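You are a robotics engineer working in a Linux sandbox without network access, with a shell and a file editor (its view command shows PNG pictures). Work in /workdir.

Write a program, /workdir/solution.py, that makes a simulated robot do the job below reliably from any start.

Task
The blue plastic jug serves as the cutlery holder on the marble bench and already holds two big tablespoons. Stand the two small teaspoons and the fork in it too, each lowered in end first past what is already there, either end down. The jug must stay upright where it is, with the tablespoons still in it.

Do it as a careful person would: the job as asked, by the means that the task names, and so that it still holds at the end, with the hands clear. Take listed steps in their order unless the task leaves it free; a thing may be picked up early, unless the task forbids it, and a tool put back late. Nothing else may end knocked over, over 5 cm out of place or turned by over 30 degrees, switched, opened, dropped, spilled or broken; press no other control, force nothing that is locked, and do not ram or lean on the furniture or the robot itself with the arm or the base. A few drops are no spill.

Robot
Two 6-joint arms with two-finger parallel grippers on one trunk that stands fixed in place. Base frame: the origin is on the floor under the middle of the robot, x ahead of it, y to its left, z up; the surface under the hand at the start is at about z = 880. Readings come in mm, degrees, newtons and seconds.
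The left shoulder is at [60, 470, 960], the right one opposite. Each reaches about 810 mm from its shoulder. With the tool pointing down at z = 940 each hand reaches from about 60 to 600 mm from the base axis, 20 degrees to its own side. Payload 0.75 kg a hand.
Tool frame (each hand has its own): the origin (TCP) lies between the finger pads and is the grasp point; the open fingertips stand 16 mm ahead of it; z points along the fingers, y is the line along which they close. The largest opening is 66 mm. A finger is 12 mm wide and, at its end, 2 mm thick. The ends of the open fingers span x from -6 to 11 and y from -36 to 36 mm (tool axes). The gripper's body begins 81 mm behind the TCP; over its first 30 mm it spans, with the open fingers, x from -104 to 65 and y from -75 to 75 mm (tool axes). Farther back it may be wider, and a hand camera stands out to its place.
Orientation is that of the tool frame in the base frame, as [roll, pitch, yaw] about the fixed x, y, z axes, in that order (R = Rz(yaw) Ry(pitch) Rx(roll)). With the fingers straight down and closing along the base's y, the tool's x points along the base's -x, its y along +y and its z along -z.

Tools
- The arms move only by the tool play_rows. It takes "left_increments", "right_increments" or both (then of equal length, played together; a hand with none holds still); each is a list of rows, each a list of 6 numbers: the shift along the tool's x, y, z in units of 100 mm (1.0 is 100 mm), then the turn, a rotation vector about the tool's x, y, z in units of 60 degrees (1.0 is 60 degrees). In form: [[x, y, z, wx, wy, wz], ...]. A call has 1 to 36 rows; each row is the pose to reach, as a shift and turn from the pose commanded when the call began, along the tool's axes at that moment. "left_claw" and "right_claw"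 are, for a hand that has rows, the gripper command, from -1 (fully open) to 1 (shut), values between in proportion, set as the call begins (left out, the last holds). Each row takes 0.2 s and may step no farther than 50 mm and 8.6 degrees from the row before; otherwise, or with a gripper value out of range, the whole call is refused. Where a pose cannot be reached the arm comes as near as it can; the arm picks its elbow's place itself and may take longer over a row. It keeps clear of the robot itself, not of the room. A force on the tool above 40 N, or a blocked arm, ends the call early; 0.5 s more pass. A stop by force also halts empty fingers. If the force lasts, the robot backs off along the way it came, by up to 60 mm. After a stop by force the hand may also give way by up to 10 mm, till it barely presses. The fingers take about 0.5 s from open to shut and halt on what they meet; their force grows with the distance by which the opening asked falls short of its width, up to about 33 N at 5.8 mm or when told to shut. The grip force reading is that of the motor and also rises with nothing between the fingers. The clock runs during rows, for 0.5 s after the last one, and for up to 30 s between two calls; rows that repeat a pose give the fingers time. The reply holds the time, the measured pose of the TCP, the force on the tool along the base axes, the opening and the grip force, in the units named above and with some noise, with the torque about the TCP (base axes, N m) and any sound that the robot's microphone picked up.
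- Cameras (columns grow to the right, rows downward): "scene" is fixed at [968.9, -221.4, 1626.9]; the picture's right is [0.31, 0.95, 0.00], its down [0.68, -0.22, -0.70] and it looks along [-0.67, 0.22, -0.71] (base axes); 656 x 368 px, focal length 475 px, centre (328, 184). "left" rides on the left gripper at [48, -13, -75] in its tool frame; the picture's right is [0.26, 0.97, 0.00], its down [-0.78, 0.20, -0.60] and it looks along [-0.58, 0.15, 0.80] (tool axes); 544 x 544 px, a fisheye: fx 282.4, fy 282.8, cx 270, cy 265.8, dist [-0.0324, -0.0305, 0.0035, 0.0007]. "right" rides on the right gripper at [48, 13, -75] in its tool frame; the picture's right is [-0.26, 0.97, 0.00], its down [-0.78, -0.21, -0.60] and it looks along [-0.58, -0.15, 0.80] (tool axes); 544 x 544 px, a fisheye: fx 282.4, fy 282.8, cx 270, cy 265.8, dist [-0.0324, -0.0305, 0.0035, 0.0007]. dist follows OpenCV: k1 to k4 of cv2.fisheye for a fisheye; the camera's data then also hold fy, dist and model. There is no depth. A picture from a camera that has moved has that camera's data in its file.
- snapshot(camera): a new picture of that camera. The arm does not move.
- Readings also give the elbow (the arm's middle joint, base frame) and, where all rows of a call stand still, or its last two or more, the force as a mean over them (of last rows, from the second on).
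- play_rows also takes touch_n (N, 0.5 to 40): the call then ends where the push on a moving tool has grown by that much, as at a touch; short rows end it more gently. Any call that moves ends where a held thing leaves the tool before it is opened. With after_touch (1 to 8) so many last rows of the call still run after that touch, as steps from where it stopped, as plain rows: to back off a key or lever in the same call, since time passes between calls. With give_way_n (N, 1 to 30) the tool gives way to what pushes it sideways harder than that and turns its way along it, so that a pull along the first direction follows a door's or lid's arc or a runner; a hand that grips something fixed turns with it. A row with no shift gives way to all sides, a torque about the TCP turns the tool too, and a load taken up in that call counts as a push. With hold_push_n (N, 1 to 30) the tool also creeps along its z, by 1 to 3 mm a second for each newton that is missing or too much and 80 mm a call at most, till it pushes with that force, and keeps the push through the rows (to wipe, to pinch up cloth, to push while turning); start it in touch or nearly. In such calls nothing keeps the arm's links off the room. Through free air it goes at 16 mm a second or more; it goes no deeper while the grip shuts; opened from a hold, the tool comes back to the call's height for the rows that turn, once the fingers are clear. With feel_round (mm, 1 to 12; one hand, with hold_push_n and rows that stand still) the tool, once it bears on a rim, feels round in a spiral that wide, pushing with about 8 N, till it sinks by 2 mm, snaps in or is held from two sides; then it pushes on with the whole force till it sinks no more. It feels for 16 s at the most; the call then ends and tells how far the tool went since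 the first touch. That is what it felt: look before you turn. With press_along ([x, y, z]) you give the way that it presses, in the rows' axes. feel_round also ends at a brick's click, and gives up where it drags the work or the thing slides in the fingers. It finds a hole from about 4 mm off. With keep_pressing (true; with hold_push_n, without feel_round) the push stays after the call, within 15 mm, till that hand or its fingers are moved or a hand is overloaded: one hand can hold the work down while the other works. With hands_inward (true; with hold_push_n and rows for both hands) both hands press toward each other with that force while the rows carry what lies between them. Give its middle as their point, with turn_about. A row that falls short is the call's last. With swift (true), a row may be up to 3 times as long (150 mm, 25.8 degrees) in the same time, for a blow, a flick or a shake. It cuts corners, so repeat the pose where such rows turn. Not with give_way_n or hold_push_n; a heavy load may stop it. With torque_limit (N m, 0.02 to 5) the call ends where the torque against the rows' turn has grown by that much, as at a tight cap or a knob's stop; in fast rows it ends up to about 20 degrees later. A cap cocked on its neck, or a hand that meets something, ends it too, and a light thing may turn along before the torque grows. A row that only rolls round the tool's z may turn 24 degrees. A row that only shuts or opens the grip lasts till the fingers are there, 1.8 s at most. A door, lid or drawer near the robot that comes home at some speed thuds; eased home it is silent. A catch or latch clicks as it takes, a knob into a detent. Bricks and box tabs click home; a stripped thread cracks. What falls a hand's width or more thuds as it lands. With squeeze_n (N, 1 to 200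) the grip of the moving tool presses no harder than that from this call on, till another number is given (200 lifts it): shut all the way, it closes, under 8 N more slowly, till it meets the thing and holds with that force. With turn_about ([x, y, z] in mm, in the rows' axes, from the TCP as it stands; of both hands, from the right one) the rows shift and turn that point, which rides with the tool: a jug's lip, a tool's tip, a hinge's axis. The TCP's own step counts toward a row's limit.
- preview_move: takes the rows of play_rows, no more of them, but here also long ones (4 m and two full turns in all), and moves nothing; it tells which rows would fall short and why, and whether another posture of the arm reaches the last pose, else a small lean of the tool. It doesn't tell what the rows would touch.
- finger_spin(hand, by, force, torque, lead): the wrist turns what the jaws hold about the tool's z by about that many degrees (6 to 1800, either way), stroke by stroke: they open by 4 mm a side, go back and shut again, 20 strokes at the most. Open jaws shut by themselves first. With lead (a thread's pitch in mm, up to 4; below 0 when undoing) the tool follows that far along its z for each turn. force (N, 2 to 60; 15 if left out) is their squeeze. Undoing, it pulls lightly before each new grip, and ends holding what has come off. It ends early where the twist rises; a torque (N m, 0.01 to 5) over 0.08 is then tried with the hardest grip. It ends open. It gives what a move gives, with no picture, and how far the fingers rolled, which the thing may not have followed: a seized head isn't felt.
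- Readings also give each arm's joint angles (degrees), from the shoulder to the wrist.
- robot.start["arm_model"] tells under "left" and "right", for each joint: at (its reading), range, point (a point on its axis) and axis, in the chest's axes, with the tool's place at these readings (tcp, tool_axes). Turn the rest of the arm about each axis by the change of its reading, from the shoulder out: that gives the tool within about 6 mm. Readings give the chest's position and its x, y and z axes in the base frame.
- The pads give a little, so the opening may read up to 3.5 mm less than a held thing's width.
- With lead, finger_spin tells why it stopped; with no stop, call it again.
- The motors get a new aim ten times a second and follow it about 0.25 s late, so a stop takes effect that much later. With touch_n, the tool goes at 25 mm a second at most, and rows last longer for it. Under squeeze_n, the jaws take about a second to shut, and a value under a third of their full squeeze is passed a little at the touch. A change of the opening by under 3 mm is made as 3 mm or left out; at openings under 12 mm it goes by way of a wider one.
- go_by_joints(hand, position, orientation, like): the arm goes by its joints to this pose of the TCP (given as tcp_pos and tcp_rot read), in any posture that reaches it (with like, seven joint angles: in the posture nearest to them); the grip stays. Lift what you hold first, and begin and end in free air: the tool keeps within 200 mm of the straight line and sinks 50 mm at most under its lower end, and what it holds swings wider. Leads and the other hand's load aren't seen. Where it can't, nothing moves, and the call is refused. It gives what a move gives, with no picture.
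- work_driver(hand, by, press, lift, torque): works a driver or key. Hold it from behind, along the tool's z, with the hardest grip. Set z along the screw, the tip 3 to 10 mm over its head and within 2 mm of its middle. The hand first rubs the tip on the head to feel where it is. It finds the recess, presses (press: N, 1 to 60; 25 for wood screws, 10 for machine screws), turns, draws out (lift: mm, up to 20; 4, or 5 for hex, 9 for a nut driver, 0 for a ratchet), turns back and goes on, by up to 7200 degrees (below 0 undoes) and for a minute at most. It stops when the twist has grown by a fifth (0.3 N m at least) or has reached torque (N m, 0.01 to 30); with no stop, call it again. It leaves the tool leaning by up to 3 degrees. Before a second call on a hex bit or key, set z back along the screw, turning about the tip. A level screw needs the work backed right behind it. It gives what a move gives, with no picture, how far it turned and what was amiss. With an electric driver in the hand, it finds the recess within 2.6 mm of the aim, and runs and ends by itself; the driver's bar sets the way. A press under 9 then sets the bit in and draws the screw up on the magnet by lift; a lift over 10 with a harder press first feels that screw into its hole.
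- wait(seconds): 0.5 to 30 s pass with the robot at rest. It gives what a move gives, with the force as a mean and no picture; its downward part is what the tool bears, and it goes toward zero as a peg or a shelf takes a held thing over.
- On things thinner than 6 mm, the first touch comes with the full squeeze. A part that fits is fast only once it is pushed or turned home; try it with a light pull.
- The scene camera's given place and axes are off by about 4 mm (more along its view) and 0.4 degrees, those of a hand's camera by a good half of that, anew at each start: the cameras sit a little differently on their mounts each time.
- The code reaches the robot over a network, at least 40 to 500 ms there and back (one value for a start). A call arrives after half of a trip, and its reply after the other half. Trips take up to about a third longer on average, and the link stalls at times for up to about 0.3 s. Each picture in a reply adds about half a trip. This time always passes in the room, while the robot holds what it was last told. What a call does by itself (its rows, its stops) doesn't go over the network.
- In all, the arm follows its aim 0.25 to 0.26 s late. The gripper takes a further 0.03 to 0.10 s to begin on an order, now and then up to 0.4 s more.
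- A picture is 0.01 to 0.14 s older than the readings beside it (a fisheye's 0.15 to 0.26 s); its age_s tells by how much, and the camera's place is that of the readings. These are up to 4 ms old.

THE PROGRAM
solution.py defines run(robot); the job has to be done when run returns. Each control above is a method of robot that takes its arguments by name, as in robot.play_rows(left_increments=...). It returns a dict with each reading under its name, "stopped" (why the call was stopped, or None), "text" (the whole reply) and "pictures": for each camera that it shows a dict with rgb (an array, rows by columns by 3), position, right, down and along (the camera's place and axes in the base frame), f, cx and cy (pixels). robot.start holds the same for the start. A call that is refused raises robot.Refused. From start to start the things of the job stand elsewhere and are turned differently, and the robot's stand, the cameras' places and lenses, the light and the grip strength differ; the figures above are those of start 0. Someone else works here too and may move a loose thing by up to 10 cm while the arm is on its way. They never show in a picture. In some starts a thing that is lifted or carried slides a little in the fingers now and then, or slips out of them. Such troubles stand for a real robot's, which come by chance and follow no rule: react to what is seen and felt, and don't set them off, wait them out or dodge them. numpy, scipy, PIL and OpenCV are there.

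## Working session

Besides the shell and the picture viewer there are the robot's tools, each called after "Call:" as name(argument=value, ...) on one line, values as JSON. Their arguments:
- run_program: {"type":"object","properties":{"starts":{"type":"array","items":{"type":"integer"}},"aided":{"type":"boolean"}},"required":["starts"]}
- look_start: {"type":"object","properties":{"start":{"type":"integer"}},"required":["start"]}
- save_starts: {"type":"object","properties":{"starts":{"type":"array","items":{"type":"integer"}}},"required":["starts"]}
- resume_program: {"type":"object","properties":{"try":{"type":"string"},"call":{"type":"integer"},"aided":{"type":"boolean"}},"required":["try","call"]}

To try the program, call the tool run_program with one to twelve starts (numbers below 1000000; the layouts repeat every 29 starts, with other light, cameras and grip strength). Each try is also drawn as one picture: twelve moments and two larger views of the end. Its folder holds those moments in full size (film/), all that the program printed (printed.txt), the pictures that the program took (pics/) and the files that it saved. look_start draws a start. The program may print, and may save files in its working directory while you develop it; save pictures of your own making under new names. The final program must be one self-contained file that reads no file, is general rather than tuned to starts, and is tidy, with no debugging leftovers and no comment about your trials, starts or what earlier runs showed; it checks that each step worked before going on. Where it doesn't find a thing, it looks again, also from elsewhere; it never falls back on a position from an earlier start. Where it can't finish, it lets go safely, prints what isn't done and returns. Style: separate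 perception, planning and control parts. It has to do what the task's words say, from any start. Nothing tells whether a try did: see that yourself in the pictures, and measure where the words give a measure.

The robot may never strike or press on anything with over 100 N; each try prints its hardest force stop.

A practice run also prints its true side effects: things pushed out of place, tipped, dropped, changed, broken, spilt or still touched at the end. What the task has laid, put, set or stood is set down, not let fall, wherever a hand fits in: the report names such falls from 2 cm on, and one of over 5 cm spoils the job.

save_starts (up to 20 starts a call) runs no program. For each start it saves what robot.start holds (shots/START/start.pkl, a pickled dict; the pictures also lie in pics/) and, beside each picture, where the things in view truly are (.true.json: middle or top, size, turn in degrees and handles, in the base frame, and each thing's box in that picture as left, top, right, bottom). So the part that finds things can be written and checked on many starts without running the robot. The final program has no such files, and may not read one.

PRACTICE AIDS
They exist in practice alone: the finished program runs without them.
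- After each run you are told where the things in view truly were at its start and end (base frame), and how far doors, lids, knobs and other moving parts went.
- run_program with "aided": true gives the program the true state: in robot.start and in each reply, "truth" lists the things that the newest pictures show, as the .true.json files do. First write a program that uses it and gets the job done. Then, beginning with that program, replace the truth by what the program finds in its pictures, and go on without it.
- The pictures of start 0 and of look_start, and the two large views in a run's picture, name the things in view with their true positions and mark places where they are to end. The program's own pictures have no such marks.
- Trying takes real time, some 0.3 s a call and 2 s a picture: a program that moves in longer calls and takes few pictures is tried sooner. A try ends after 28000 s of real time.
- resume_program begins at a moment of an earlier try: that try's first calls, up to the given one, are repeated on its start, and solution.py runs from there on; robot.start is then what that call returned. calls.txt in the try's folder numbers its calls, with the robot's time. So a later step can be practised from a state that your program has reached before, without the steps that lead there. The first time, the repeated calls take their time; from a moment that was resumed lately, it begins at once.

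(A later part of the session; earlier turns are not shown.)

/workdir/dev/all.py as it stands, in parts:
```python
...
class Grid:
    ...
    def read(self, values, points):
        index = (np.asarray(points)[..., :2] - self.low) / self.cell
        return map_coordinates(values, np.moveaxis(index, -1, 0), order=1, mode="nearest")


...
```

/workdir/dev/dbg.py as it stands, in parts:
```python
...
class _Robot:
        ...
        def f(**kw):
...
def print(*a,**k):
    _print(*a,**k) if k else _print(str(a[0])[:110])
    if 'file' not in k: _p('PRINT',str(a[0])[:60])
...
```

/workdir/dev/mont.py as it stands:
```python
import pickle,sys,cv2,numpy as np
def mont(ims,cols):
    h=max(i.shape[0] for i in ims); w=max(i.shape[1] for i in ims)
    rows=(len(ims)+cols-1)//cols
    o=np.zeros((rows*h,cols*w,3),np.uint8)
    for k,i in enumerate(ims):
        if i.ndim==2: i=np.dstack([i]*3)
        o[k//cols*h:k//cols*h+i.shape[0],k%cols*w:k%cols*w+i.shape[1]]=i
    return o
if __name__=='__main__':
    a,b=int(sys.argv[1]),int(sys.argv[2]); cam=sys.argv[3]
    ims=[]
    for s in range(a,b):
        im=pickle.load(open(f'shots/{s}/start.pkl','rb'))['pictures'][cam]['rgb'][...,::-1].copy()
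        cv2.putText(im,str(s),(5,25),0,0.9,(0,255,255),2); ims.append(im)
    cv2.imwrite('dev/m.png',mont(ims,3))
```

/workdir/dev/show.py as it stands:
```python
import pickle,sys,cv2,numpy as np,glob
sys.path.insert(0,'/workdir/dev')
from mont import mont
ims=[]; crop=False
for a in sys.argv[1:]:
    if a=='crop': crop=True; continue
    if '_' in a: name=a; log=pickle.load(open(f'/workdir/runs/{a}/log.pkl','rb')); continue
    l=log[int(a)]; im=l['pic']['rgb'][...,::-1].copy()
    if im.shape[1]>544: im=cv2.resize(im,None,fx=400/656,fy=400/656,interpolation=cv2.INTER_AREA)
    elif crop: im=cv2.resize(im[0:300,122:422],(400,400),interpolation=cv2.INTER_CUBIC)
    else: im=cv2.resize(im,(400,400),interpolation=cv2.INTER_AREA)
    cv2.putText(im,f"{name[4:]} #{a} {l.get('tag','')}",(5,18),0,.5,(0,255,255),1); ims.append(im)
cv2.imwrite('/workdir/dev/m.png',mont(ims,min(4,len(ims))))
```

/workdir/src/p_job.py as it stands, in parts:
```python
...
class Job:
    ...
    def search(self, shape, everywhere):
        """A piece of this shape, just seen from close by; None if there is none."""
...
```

Call:
run_program(starts=[116,145,146,127,131,130,139,141,125,120], aided=true)

```text
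start 116: the program ran to its end; ended at 371 s after 243 calls; force stops 0; side effects: none; picture: runs/037_start116/film.png
truly, at the start (base frame, mm): teaspoon middle [385.0, 223.0, 883.0], turned -17.0 degrees; teaspoon middle [501.0, 239.0, 883.0], turned -164.0 degrees; fork middle [479.0, -293.0, 884.0], turned -13.0 degrees; measuring jug middle [530.0, 75.0, 945.0], turned -88.0 degrees; tablespoon middle [533.0, 58.0, 971.0], turned -98.0 degrees; tablespoon middle [542.0, 72.0, 964.0], turned -167.0 degrees; dough ball middle [670.0, 325.0, 909.0], turned 90.0 degrees; coffee cup middle [680.0, 180.0, 906.0], turned 90.0 degrees; dough ball middle [670.0, 400.0, 909.0], turned 90.0 degrees; dough board middle [670.0, 400.0, 886.0], turned -90.0 degrees; tea glass middle [680.0, 0.0, 924.0], turned 90.0 degrees; arak glass middle [680.0, 80.0, 921.0], turned 90.0 degrees
truly, at the end (base frame, mm): teaspoon middle [566.0, 102.0, 945.0], turned 80.0 degrees; jug top [529.0, 101.0, 884.0], turned -87.0 degrees; teaspoon middle [519.0, 110.0, 929.0], turned 109.0 degrees; fork middle [552.0, 143.0, 1001.0], turned 115.0 degrees; pomegranate half middle [623.0, -515.0, 916.0], turned 90.0 degrees; lemon half middle [623.0, -420.0, 911.0], turned 90.0 degrees; orange half middle [623.0, -325.0, 915.0], turned 90.0 degrees
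truly, parts that move: dough press ram slides from 0 (shut) to 86 (open) mm: -0 at the start, -0 to -0 on the way, -0 at the end; left bowl cupboard door turns from 0 (shut) to 100 (open) degrees: 0 at the start, 0 to 0 on the way, 0 at the end
A teaspoon stands in the jug.
A teaspoon stands in the jug.
A fork stands in the jug.
All three are in the jug.

start 145: the program ran to its end; ended at 362 s after 233 calls; force stops 0; side effects: none; picture: runs/037_start145/film.png
truly, at the start (base frame, mm): teaspoon middle [385.0, 223.0, 883.0], turned -17.0 degrees; teaspoon middle [501.0, 239.0, 883.0], turned -164.0 degrees; fork middle [479.0, -293.0, 884.0], turned -13.0 degrees; measuring jug middle [530.0, 75.0, 945.0], turned -88.0 degrees; tablespoon middle [542.0, 72.0, 964.0], turned -167.0 degrees; tablespoon middle [533.0, 58.0, 971.0], turned -98.0 degrees; dough ball middle [670.0, 325.0, 909.0], turned 90.0 degrees; coffee cup middle [680.0, 180.0, 906.0], turned 90.0 degrees; arak glass middle [680.0, 80.0, 921.0], turned 90.0 degrees; dough ball middle [670.0, 400.0, 909.0], turned 90.0 degrees; dough board middle [670.0, 400.0, 886.0], turned -90.0 degrees; tea glass middle [680.0, 0.0, 924.0], turned 90.0 degrees; dough ball middle [670.0, 475.0, 909.0], turned 90.0 degrees; orange half middle [623.0, -325.0, 915.0], turned 90.0 degrees; coffee bean beaker middle [770.0, 199.0, 923.0], turned -90.0 degrees
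truly, at the end (base frame, mm): teaspoon middle [527.0, 106.0, 927.0], turned 74.0 degrees; teaspoon middle [535.0, 108.0, 928.0], turned 34.0 degrees; fork middle [564.0, 125.0, 978.0], turned 112.0 degrees; pomegranate half middle [623.0, -515.0, 916.0], turned 90.0 degrees; lemon half middle [623.0, -420.0, 911.0], turned 90.0 degrees
truly, parts that move: dough press ram slides from 0 (shut) to 86 (open) mm: -0 at the start, -0 to -0 on the way, -0 at the end
A teaspoon stands in the jug.
A teaspoon stands in the jug.
A fork stands in the jug.
All three are in the jug.

start 146: the program ran to its end; ended at 342 s after 242 calls; force stops 0; side effects: none; picture: runs/037_start146/film.png
truly, at the start (base frame, mm): teaspoon middle [385.0, 326.0, 883.0], turned -171.0 degrees; teaspoon middle [495.0, 314.0, 883.0], turned -18.0 degrees; fork middle [448.0, -110.0, 884.0], turned -108.0 degrees; tablespoon middle [474.0, 43.0, 971.0], turned -146.0 degrees; measuring jug middle [484.0, 56.0, 945.0], turned -137.0 degrees; tablespoon middle [490.0, 45.0, 964.0], turned 145.0 degrees; coffee cup middle [631.0, 180.0, 906.0], turned 90.0 degrees; tea glass middle [631.0, 0.0, 924.0], turned 90.0 degrees; arak glass middle [631.0, 80.0, 921.0], turned 90.0 degrees; dough ball middle [720.0, 325.0, 909.0], turned 90.0 degrees; dough ball middle [720.0, 400.0, 909.0], turned 90.0 degrees; clay dish middle [651.0, -138.0, 899.0], turned 90.0 degrees; dough board middle [720.0, 400.0, 886.0], turned -90.0 degrees; dough ball middle [720.0, 475.0, 909.0], turned 90.0 degrees
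truly, at the end (base frame, mm): jug top [502.0, 73.0, 884.0], turned -137.0 degrees; teaspoon middle [500.0, 80.0, 927.0], turned 66.0 degrees; fork middle [538.0, 95.0, 978.0], turned 107.0 degrees
truly, parts that move: left bowl cupboard door turns from 0 (shut) to 100 (open) degrees: 0 at the start, 0 to 0 on the way, 0 at the end
A teaspoon stands in the jug.
A teaspoon stands in the jug.
A fork stands in the jug.
All three are in the jug.

start 127: the program ran to its end; ended at 473 s after 331 calls; force stops 0; side effects: none; picture: runs/037_start127/film.png
truly, at the start (base frame, mm): teaspoon middle [312.0, 170.0, 883.0], turned -1.0 degrees; teaspoon middle [526.0, 313.0, 883.0], turned 49.0 degrees; fork middle [524.0, -221.0, 884.0], turned -1.0 degrees; measuring jug middle [445.0, 58.0, 945.0], turned -118.0 degrees; tablespoon middle [440.0, 42.0, 971.0], turned -128.0 degrees; tablespoon middle [455.0, 50.0, 964.0], turned 163.0 degrees; coffee cup middle [610.0, 180.0, 906.0], turned 90.0 degrees; arak glass middle [610.0, 80.0, 921.0], turned 90.0 degrees; tea glass middle [610.0, 0.0, 924.0], turned 90.0 degrees; clay dish middle [630.0, -138.0, 899.0], turned 90.0 degrees; dough ball middle [670.0, 325.0, 909.0], turned 90.0 degrees
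truly, at the end (base frame, mm): teaspoon middle [446.0, 99.0, 936.0], turned 51.0 degrees; jug top [457.0, 82.0, 884.0], turned -117.0 degrees; teaspoon middle [462.0, 96.0, 930.0], turned 70.0 degrees; fork middle [495.0, 66.0, 976.0], turned 78.0 degrees; pomegranate half middle [623.0, -515.0, 916.0], turned 90.0 degrees; lemon half middle [623.0, -420.0, 911.0], turned 90.0 degrees
A teaspoon stands in the jug.
A teaspoon stands in the jug.
A fork stands in the jug.
All three are in the jug.

start 131: the program ran to its end; ended at 524 s after 261 calls; force stops 0; side effects: none; picture: runs/037_start131/film.png
truly, at the start (base frame, mm): teaspoon middle [407.0, 312.0, 883.0], turned 174.0 degrees; teaspoon middle [520.0, 288.0, 883.0], turned -24.0 degrees; fork middle [392.0, -231.0, 884.0], turned -47.0 degrees; measuring jug middle [427.0, 0.0, 945.0], turned -44.0 degrees; tablespoon middle [437.0, 6.0, 964.0], turned -123.0 degrees; tablespoon middle [441.0, -9.0, 971.0], turned -54.0 degrees; coffee cup middle [604.0, 180.0, 906.0], turned 90.0 degrees; tea glass middle [604.0, 0.0, 924.0], turned 90.0 degrees; arak glass middle [604.0, 80.0, 921.0], turned 90.0 degrees; clay dish middle [624.0, -138.0, 899.0], turned 90.0 degrees; dough ball middle [670.0, 325.0, 909.0], turned 90.0 degrees
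truly, at the end (base frame, mm): teaspoon middle [407.0, 312.0, 883.0], turned 174.0 degrees; jug top [409.0, 17.0, 884.0], turned -44.0 degrees; teaspoon middle [423.0, 49.0, 945.0], turned 155.0 degrees; fork middle [411.0, 61.0, 979.0], turned 161.0 degrees; pomegranate half middle [623.0, -515.0, 916.0], turned 90.0 degrees; lemon half middle [623.0, -420.0, 911.0], turned 90.0 degrees; orange half middle [623.0, -325.0, 915.0], turned 90.0 degrees; dough cloth middle [419.0, 792.0, 883.0], its own corners [[328.0, 871.0, 881.0], [328.0, 864.0, 883.0], [333.0, 864.0, 884.0], [339.0, 868.0, 886.0]], 27% lying open
truly, parts that move: dough press ram slides from 0 (shut) to 86 (open) mm: -0 at the start, -0 to -0 on the way, -0 at the end; citrus press ram slides from 0 (shut) to 75 (open) mm: -0 at the start, -0 to -0 on the way, -0 at the end
A fork stands in the jug.
A teaspoon stands in the jug.
Not seen to stand in the jug: 1 teaspoon.

start 130: the program ran to its end; ended at 431 s after 291 calls; force stops 0; side effects: none; picture: runs/037_start130/film.png
truly, at the start (base frame, mm): teaspoon middle [417.0, 223.0, 883.0], turned -29.0 degrees; teaspoon middle [514.0, 193.0, 883.0], turned 161.0 degrees; fork middle [451.0, -264.0, 884.0], turned 162.0 degrees; tablespoon middle [408.0, -36.0, 971.0], turned 171.0 degrees; tablespoon middle [422.0, -44.0, 964.0], turned 102.0 degrees; measuring jug middle [424.0, -32.0, 945.0], turned -179.0 degrees; tea glass middle [632.0, -50.0, 924.0], turned 90.0 degrees; arak glass middle [632.0, 30.0, 921.0], turned 90.0 degrees; coffee cup middle [632.0, 130.0, 906.0], turned 90.0 degrees; clay dish middle [652.0, -188.0, 899.0], turned 90.0 degrees; orange half middle [573.0, -375.0, 915.0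], turned 90.0 degrees; dough ball middle [620.0, 275.0, 909.0], turned 90.0 degrees
truly, at the end (base frame, mm): teaspoon middle [455.0, -67.0, 945.0], turned 10.0 degrees; jug top [451.0, -32.0, 884.0], turned 180.0 degrees; teaspoon middle [487.0, -23.0, 945.0], turned 121.0 degrees; fork middle [453.0, 15.0, 980.0], turned 178.0 degrees; lemon half middle [573.0, -470.0, 911.0], turned 90.0 degrees; pomegranate half middle [573.0, -565.0, 916.0], turned 90.0 degrees; orange half middle [573.0, -375.0, 915.0], turned 90.0 degrees; dough cloth middle [369.0, 742.0, 883.0], its own corners [[278.0, 821.0, 881.0], [278.0, 814.0, 883.0], [283.0, 814.0, 884.0], [289.0, 818.0, 886.0]], 27% lying open; garlic clove middle [551.0, 597.0, 886.0], turned 154.0 degrees; garlic clove middle [552.0, 648.0, 886.0], turned 122.0 degrees; dough ball middle [620.0, 425.0, 909.0], turned 90.0 degrees; fruit board middle [620.0, -470.0, 888.0], turned -90.0 degrees; dough ball middle [620.0, 350.0, 909.0], turned 90.0 degrees; garlic clove middle [549.0, 692.0, 886.0], turned 89.0 degrees; wooden pestle middle [623.0, 606.0, 899.0], turned -166.0 degrees
truly, parts that move: dough press ram slides from 0 (shut) to 86 (open) mm: -0 at the start, -0 to -0 on the way, -0 at the end
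A teaspoon stands in the jug.
A teaspoon stands in the jug.
A fork stands in the jug.
All three are in the jug.

start 139: the program ran to its end; ended at 512 s after 336 calls; force stops 0; side effects: none; picture: runs/037_start139/film.png
truly, at the start (base frame, mm): teaspoon middle [394.0, 289.0, 883.0], turned -9.0 degrees; teaspoon middle [462.0, 163.0, 883.0], turned 90.0 degrees; fork middle [543.0, -182.0, 884.0], turned 22.0 degrees; tablespoon middle [428.0, 26.0, 964.0], turned 39.0 degrees; measuring jug middle [440.0, 29.0, 945.0], turned 117.0 degrees; tablespoon middle [430.0, 42.0, 971.0], turned 108.0 degrees; coffee cup middle [690.0, 159.0, 906.0], turned 90.0 degrees
truly, at the end (base frame, mm): teaspoon middle [447.0, -4.0, 929.0], turned 77.0 degrees; jug top [453.0, 7.0, 884.0], turned 116.0 degrees; teaspoon middle [454.0, 10.0, 926.0], turned -17.0 degrees; fork middle [499.0, 12.0, 980.0], turned 110.0 degrees
truly, parts that move: left bowl cupboard door turns from 0 (shut) to 100 (open) degrees: 0 at the start, 0 to 0 on the way, 0 at the end
A teaspoon stands in the jug.
A teaspoon stands in the jug.
A fork stands in the jug.
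All three are in the jug.

start 141: the program ran to its end; ended at 418 s after 280 calls; force stops 0; side effects: none; picture: runs/037_start141/film.png
truly, at the start (base frame, mm): teaspoon middle [283.0, 165.0, 883.0], turned 152.0 degrees; teaspoon middle [479.0, 147.0, 883.0], turned 88.0 degrees; fork middle [362.0, -196.0, 884.0], turned -54.0 degrees; tablespoon middle [448.0, 20.0, 971.0], turned 166.0 degrees; measuring jug middle [465.0, 22.0, 945.0], turned 175.0 degrees; tablespoon middle [461.0, 10.0, 964.0], turned 97.0 degrees; coffee cup middle [613.0, 130.0, 906.0], turned 90.0 degrees; arak glass middle [613.0, 30.0, 921.0], turned 90.0 degrees; tea glass middle [613.0, -50.0, 924.0], turned 90.0 degrees; dough ball middle [620.0, 275.0, 909.0], turned 90.0 degrees; clay dish middle [633.0, -188.0, 899.0], turned 90.0 degrees
truly, at the end (base frame, mm): teaspoon middle [528.0, 19.0, 945.0], turned 62.0 degrees; jug top [492.0, 24.0, 884.0], turned 179.0 degrees; teaspoon middle [506.0, -9.0, 945.0], turned 20.0 degrees; fork middle [531.0, 44.0, 978.0], turned 98.0 degrees; lemon half middle [573.0, -470.0, 911.0], turned 90.0 degrees; orange half middle [573.0, -375.0, 915.0], turned 90.0 degrees; pomegranate half middle [573.0, -565.0, 916.0], turned 90.0 degrees; dough cloth middle [369.0, 742.0, 883.0], its own corners [[278.0, 821.0, 881.0], [278.0, 814.0, 883.0], [283.0, 814.0, 884.0], [289.0, 818.0, 886.0]], 27% lying open; garlic clove middle [551.0, 597.0, 886.0], turned 154.0 degrees; dough ball middle [620.0, 425.0, 909.0], turned 90.0 degrees; garlic clove middle [552.0, 648.0, 886.0], turned 122.0 degrees; fruit board middle [620.0, -470.0, 888.0], turned -90.0 degrees; dough ball middle [620.0, 350.0, 909.0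], turned 90.0 degrees; wooden pestle middle [623.0, 606.0, 899.0], turned -166.0 degrees
A teaspoon stands in the jug.
A teaspoon stands in the jug.
A fork stands in the jug.
All three are in the jug.

start 125: the program ran to its end; ended at 409 s after 272 calls; force stops 0; side effects: none; picture: runs/037_start125/film.png
truly, at the start (base frame, mm): teaspoon middle [397.0, 311.0, 883.0], turned -46.0 degrees; jug top [468.0, 154.0, 884.0], turned -177.0 degrees; teaspoon middle [481.0, 402.0, 883.0], turned 83.0 degrees; fork middle [522.0, -82.0, 884.0], turned -135.0 degrees; tablespoon middle [427.0, 149.0, 971.0], turned 173.0 degrees; tablespoon middle [441.0, 141.0, 964.0], turned 104.0 degrees; measuring jug middle [443.0, 153.0, 945.0], turned -177.0 degrees; dough ball middle [720.0, 450.0, 909.0], turned 90.0 degrees; dough ball middle [720.0, 375.0, 909.0], turned 90.0 degrees; dough board middle [720.0, 450.0, 886.0], turned -90.0 degrees; dough ball middle [720.0, 525.0, 909.0], turned 90.0 degrees; coffee cup middle [690.0, 259.0, 906.0], turned 90.0 degrees; arak glass middle [690.0, 159.0, 921.0], turned 90.0 degrees; tea glass middle [690.0, 79.0, 924.0], turned 90.0 degrees
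truly, at the end (base frame, mm): teaspoon middle [501.0, 155.0, 944.0], turned 76.0 degrees; jug top [469.0, 156.0, 884.0], turned -176.0 degrees; teaspoon middle [483.0, 123.0, 945.0], turned 10.0 degrees; fork middle [492.0, 193.0, 978.0], turned 132.0 degrees; tablespoon middle [429.0, 152.0, 971.0], turned -166.0 degrees; measuring jug middle [444.0, 154.0, 945.0], turned -176.0 degrees; tablespoon middle [445.0, 144.0, 964.0], turned 62.0 degrees
truly, parts that move: left bowl cupboard door turns from 0 (shut) to 100 (open) degrees: 0 at the start, 0 to 0 on the way, 0 at the end; dough press ram slides from 0 (shut) to 86 (open) mm: -0 at the start, -0 to -0 on the way, -0 at the end
A teaspoon stands in the jug.
A teaspoon stands in the jug.
A fork stands in the jug.
All three are in the jug.

start 120: the program ran to its end; ended at 405 s after 235 calls; force stops 0; side effects: none; picture: runs/037_start120/film.png
truly, at the start (base frame, mm): teaspoon middle [272.0, 302.0, 883.0], turned -19.0 degrees; teaspoon middle [469.0, 250.0, 883.0], turned 13.0 degrees; fork middle [342.0, -265.0, 884.0], turned -113.0 degrees; tablespoon middle [355.0, 6.0, 971.0], turned -121.0 degrees; measuring jug middle [358.0, 22.0, 945.0], turned -112.0 degrees; tablespoon middle [368.0, 15.0, 964.0], turned 170.0 degrees; tea glass middle [510.0, -50.0, 924.0], turned 90.0 degrees; arak glass middle [510.0, 30.0, 921.0], turned 90.0 degrees; coffee cup middle [510.0, 130.0, 906.0], turned 90.0 degrees; clay dish middle [530.0, -188.0, 899.0], turned 90.0 degrees; dough ball middle [620.0, 275.0, 909.0], turned 90.0 degrees; dough ball middle [620.0, 350.0, 909.0], turned 90.0 degrees; dough board middle [620.0, 350.0, 886.0], turned -90.0 degrees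; dough ball middle [620.0, 425.0, 909.0], turned 90.0 degrees; walnut middle [670.0, -118.0, 900.0], turned 90.0 degrees; walnut middle [670.0, -170.0, 900.0], turned 110.0 degrees
truly, at the end (base frame, mm): teaspoon middle [382.0, 75.0, 944.0], turned 140.0 degrees; jug top [367.0, 45.0, 884.0], turned -112.0 degrees; teaspoon middle [405.0, 48.0, 945.0], turned 90.0 degrees; fork middle [344.0, 83.0, 979.0], turned -161.0 degrees; lemon half middle [573.0, -470.0, 911.0], turned 90.0 degrees; orange half middle [573.0, -375.0, 915.0], turned 90.0 degrees; pomegranate half middle [573.0, -565.0, 916.0], turned 90.0 degrees; fruit board middle [620.0, -470.0, 888.0], turned -90.0 degrees; dough ball middle [620.0, 350.0, 909.0], turned 90.0 degrees
truly, parts that move: dough press ram slides from 0 (shut) to 86 (open) mm: -0 at the start, -0 to -0 on the way, -0 at the end
A teaspoon stands in the jug.
A teaspoon stands in the jug.
A fork stands in the jug.
All three are in the jug.
```

```bash
cd /workdir/dev; python3 t_tb.py 037; cat > t_lean.py <<'E'
import sys,re,glob,math
for a in sys.argv[1:]:
  for d in sorted(glob.glob(f'/workdir/runs/{a}_*'),key=lambda d:int(d.split('start')[1])):
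    try: L=open(d+'/trace.txt').read().replace('[ ','[').split('\n')
    except: continue
    held=None; out=[]; pend=None; seen=[]
    for i,l in enumerate(L):
        if 'held #' in l: held=l
        if 'plan_move' in l: mv=l
        if 'find_pivot' in l: piv=l.split('#')[1].split()[1]
        if 'placed' in l and held:
            m=re.search(r'dyaw(\S+) dtilt(\S+) \[(\d+)',held); f=[float(x) for x in re.search(r'placed \[([^\]]*)\]',l)[1].split()]
            side=float(re.search(r'side (\S+)',l)[1]); dr=re.search(r'drift(\d+)',l)
            v=lambda k:[float(x) for x in re.search(k+r' \[([^\]]*)\]',held)[1].replace(',',' ').split()]
            try:
                c=[a+b-j for a,b,j in zip(v(' model'),v('true-model'),v('jug'))]; cs=f"c(r{math.hypot(*c):.0f} s{math.degrees(math.atan2(c[1],c[0]))%360:.0f})"
            except Exception: cs=''
            held=None; B=[]
            for k in L[i+1:i+14]:
                if 'in jug teaspoon' in k or 'in jug fork' in k: B.append((k.split('in jug ')[1][0],*map(int,re.search(r'r(\d+) side(\d+) z(\d+).*tilt(\d+)',k).groups())))
                if 'plan_move' in k: break
            out.append(f"{'t' if 'from19' in mv else 'f'} r{math.hypot(*f[:2]):.0f}+{dr[1] if dr else ''} s{side:.0f} p{piv} "+(f"dt{m[2]} z{int(m[3])-884}" if m else '?')+f' {cs} -> '+' '.join(f'{b[0]}(r{b[1]} s{b[2]} z{b[3]})' for b in B))
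    print(d[14:],'\n     '.join(out))
E
python3 t_lean.py 037
```

```text
037 116 L 0 r21 s 124 c 9.9 m 2 | r21 s  84 c11.2 m 4 | r22 s 144 c11.2 m 1 | tot 5
037 120 L 4 r21 s 107 c 4.7 m 2 | r18 s 167 c 6.3 m 2 | r22 s-123 c 5.0 m 0 | tot 2
037 125 L 9 r21 s 103 c 4.5 m 6 | r18 s 173 c 5.1 m 1 | r22 s-127 c 4.4 m 4 | tot 3
037 127 L11 r21 s 124 c 7.5 m 4 | r21 s 104 c 5.6 m 1 | r26 s  94 c 3.9 m 3 | tot 2
037 130 L14 r21 s-176 c 4.7 m 3 | r26 s -96 c 1.7 m 0 | tot 3
037 131 L15 r26 s 119 c 2.5 m 1 | r21 s  99 c10.0 m 4 | tot 4
037 139 L23 r21 s-161 c14.4 m 0 | r21 s-171 c26.9 m 0 | r26 s-111 c 4.9 m 6 | tot 6
037 141 L25 r21 s 110 c 8.0 m 3 | r21 s 170 c13.2 m 0 | r22 s-150 c 8.2 m 5 | tot 5
037 145 L 0 r21 s 104 c 8.0 m 4 | r19 s  74 c12.8 m 1 | r22 s 144 c 9.4 m 2 | tot 4
037 146 L 1 r21 s 133 c 5.4 m 5 | r21 s 103 c 9.3 m 0 | r22 s-167 c 4.7 m 0 | tot 5
037_start116 t r21+8 s40 p3 dt-1 z2 c(r36 s48) -> t(r38 s48 z946)
     t r21+8 s0 p8 dt-2 z-1 c(r35 s5) -> t(r36 s5 z945) t(r19 s129 z932)
     f r22+0 s60 p0 dt-1 z152  -> t(r37 s2 z945) t(r13 s138 z929) f(r48 s61 z1001)
037_start120 t r21+4 s0 p2 dt0 z0 c(r38 s0) -> t(r38 s5 z945)
     t r18+0 s60 p3 dt-1 z-1 c(r33 s63) -> t(r34 s63 z944) t(r38 s5 z945)
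     f r22+0 s130 p0 dt2 z4 c(r40 s130) -> t(r34 s63 z944) t(r38 s5 z945) f(r44 s121 z979)
037_start125 t r21+8 s290 p3 dt-5 z0 c(r34 s294) -> t(r35 s294 z945)
     t r18+0 s0 p0 dt1 z-1 c(r30 s351) -> t(r31 s351 z944) t(r36 s293 z945)
     f r22+0 s60 p0 dt5 z1 c(r42 s62) -> t(r32 s358 z944) t(r36 s293 z945) f(r44 s58 z978)
037_start127 t r21+4 s10 p3 dt1 z-1 c(r34 s10) -> t(r31 s48 z943)
     t r21+4 s350 p0 dt4 z144  -> t(r20 s105 z937) t(r31 s33 z940)
     f r26+0 s340 p5 dt-2 z-1  -> t(r20 s123 z936) t(r15 s70 z930) f(r41 s337 z976)
037_start130 t r21+8 s280 p4 dt-2 z0 c(r32 s279) -> t(r34 s278 z945)
     t r21+4 s10 p7 dt2 z2 c(r34 s17) -> t(r35 s277 z945) t(r36 s14 z945)
     f r26+0 s90 p0 dt5 z0 c(r46 s90) -> t(r35 s277 z945) t(r37 s14 z945) f(r47 s88 z980)
037_start131 f r26+0 s80 p0 dt1 z15  -> f(r44 s87 z979)
     t r21+8 s60 p0 dt0 z2  -> t(r35 s66 z945) f(r44 s87 z979)
037_start139 t r21+8 s320 p3 dt0 z0 c(r33 s322) -> t(r36 s324 z945)
     t r21+8 s310 p2 dt3 z135 c(r21 s289) -> t(r9 s243 z928) t(r3 s72 z926)
     f r26+0 s10 p0 dt2 z0 c(r46 s4) -> t(r13 s241 z929) t(r3 s72 z926) f(r46 s6 z980)
037_start141 t r21+8 s290 p2 dt1 z0  -> t(r35 s290 z945)
     t r21+4 s350 p5 dt-2 z-1 c(r35 s352) -> t(r35 s352 z945) t(r35 s290 z945)
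     f r22+0 s30 p0 dt-3 z2 c(r40 s35) -> t(r36 s352 z945) t(r36 s293 z945) f(r44 s27 z978)
037_start145 t r21+4 s20 p8 dt-2 z1  -> t(r34 s14 z945)
     t r19+5 s350 p6 dt4 z147  -> t(r7 s117 z927) t(r9 s58 z928)
     f r22+0 s60 p0 dt0 z0 c(r41 s54) -> t(r6 s108 z927) t(r10 s53 z928) f(r43 s36 z978)
037_start146 t r21+4 s0 p0 dt3 z0 c(r34 s0) -> t(r37 s0 z945)
     t r21+8 s330 p5 dt1 z20 c(r39 s331) -> t(r43 s319 z946) t(r8 s113 z927)
     f r22+0 s60 p0 dt2 z7 c(r34 s60) -> t(r43 s319 z946) t(r7 s106 z927) f(r42 s31 z978)
```

```bash
cd /workdir; grep "find_pieces\|plan_move\|PRINT" runs/037_start131/trace.txt | cut -c1-170; python3 dev/show.py 037_start131 0 2 3 4 5 6 7 8
```

```text
[   13] find_pieces #0 f(388,-240,42)0.65 t(521,285,66)0.65 t(502,-118,15)0.39 t(512,-136,15)0.38 (4.5s)
[   27] find_pieces #2 t(516,291,66)0.56 t(678,280,-3)0.40 f(647,334,-96)0.34 f(623,372,87)0.34 (2.5s)
[   27] plan_move left c14.9 from65 lean0 spin0 roll0 t(380,160,30)0.00 
[   89] find_pieces #6 t(405,315,-99)0.55 f(290,214,-90)0.35 f(237,256,87)0.32 t(466,14,-45)0.26 (2.4s)
[   94] find_pieces #7 f(248,410,-90)0.45 t(541,375,-141)0.40 f(288,343,84)0.39 f(238,290,81)0.37 (2.4s)
[  101] find_pieces #8 f(282,257,90)0.41 t(243,374,-87)0.38 f(592,335,84)0.38 t(285,406,-90)0.33 (2.4s)
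[  109] find_pieces #9 f(530,361,-141)0.45 t(684,275,-3)0.41 t(594,107,-75)0.35 t(641,163,-3)0.35 (2.3s)
[  115] find_pieces #10 t(575,84,-138)0.46 f(604,284,87)0.43 t(692,251,-6)0.40 t(657,396,108)0.37 (2.3s)
[  130] find_pieces #11 f(391,-224,42)0.82 t(514,-128,15)0.21 t(530,-103,-153)0.19 f(671,-290,-3)0.19 (2.3s)
[  135] find_pieces #12 f(391,-224,42)0.84 t(612,32,-57)0.44 f(676,-292,-3)0.30 f(530,-101,30)0.26 (2.4s)
[  144] find_pieces #13 t(235,569,90)0.44 t(438,688,-177)0.43 f(280,652,-180)0.38 f(468,633,-144)0.36 (2.3s)
[  149] find_pieces #14 f(289,361,-90)0.35 f(235,440,-90)0.09 t(192,358,-90)0.05 t(196,448,-93)0.04 (2.3s)
[  154] find_pieces #15 t(406,312,-99)0.49 f(291,240,-90)0.35 t(465,-2,-54)0.27 f(238,313,84)0.14 (2.2s)
[  160] find_pieces #16 t(289,49,-87)0.42 t(513,48,-18)0.41 f(286,-26,90)0.41 f(292,155,-93)0.39 (2.3s)
[  171] find_pieces #17 f(390,-229,42)0.81 f(302,-165,87)0.25 t(456,-152,33)0.18 t(512,-133,15)0.16 (2.4s)
[  176] find_pieces #18 t(374,-253,42)0.42 f(304,-272,87)0.21 f(246,-391,-93)0.15 f(307,-167,-90)0.14 (2.3s)
[  181] find_pieces #19 f(403,-237,42)0.47 f(302,-452,87)0.20 t(238,-541,-96)0.13 f(204,-546,-93)0.02 (2.3s)
[  187] find_pieces #20 t(587,-333,90)0.21 f(585,-482,87)0.20 f(672,-578,-3)0.18 t(646,-373,0)0.13 (2.4s)
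[  192] find_pieces #21 f(396,-228,39)0.77 t(459,-160,-138)0.31 f(518,-245,-138)0.27 t(515,-136,-159)0.22 (2.2s)
[  204] find_pieces #22 t(702,-40,-108)0.45 t(560,-77,-126)0.37 f(529,-84,-147)0.36 t(720,-50,33)0.35 (2.1s)
[  209] find_pieces #23 f(401,281,-99)0.41 f(540,368,-144)0.41 t(364,67,39)0.40 t(428,352,78)0.38 (2.3s)
[  214] find_pieces #24 f(708,393,-90)0.38 f(531,366,-141)0.38 f(620,387,87)0.34 t(678,355,-180)0.33 (2.2s)
[  219] find_pieces #25 t(356,694,-177)0.42 f(444,696,0)0.41 t(617,441,-96)0.40 t(400,644,-159)0.35 (2.3s)
[  233] find_pieces #26 f(396,-230,42)0.82 t(260,-260,87)0.32 f(306,-194,-90)0.24 f(300,-348,87)0.16 (2.5s)
[  233] plan_move right c8.7 from73 lean0 spin0 roll0 f(410,-230,75)0.00 
[  296] find_pieces #30 f(413,-230,75)0.90 f(269,-264,-93)0.31 t(579,-344,-102)0.23 t(464,-154,45)0.21 (2.2s)
[  296] plan_move right c2.5 from68 lean43.0 spin0.0 roll0.0  
[  381] PRINT A fork stands in the jug.
[  387] find_pieces #45 t(377,146,30)0.53 t(499,-118,12)0.40 t(579,-357,-87)0.34 t(577,-445,87)0.32 (4.3s)
[  396] find_pieces #46 t(374,158,30)0.52 t(282,-24,-90)0.38 f(292,235,-90)0.35 t(289,328,-3)0.33 (2.2s)
[  396] plan_move right c10.0 from19 lean48.0 spin0.0 roll0.0  
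[  494] PRINT A teaspoon stands in the jug.
[  501] find_pieces #61 t(513,-114,-153)0.41 t(579,-357,-87)0.34 t(577,-445,87)0.30 t(510,-136,15)0.30 (5.3s)
[  511] find_pieces #62 t(532,-101,-153)0.24 t(687,-10,69)0.21 f(671,-290,-3)0.20 t(641,51,-162)0.19 (2.5s)
[  516] find_pieces #63 f(534,-106,-153)0.26 f(671,-284,-3)0.21 t(511,-135,-159)0.21 f(618,-18,-108)0.18 (2.6s)
[  524] PRINT Not seen to stand in the jug: 1 teaspoon.
```

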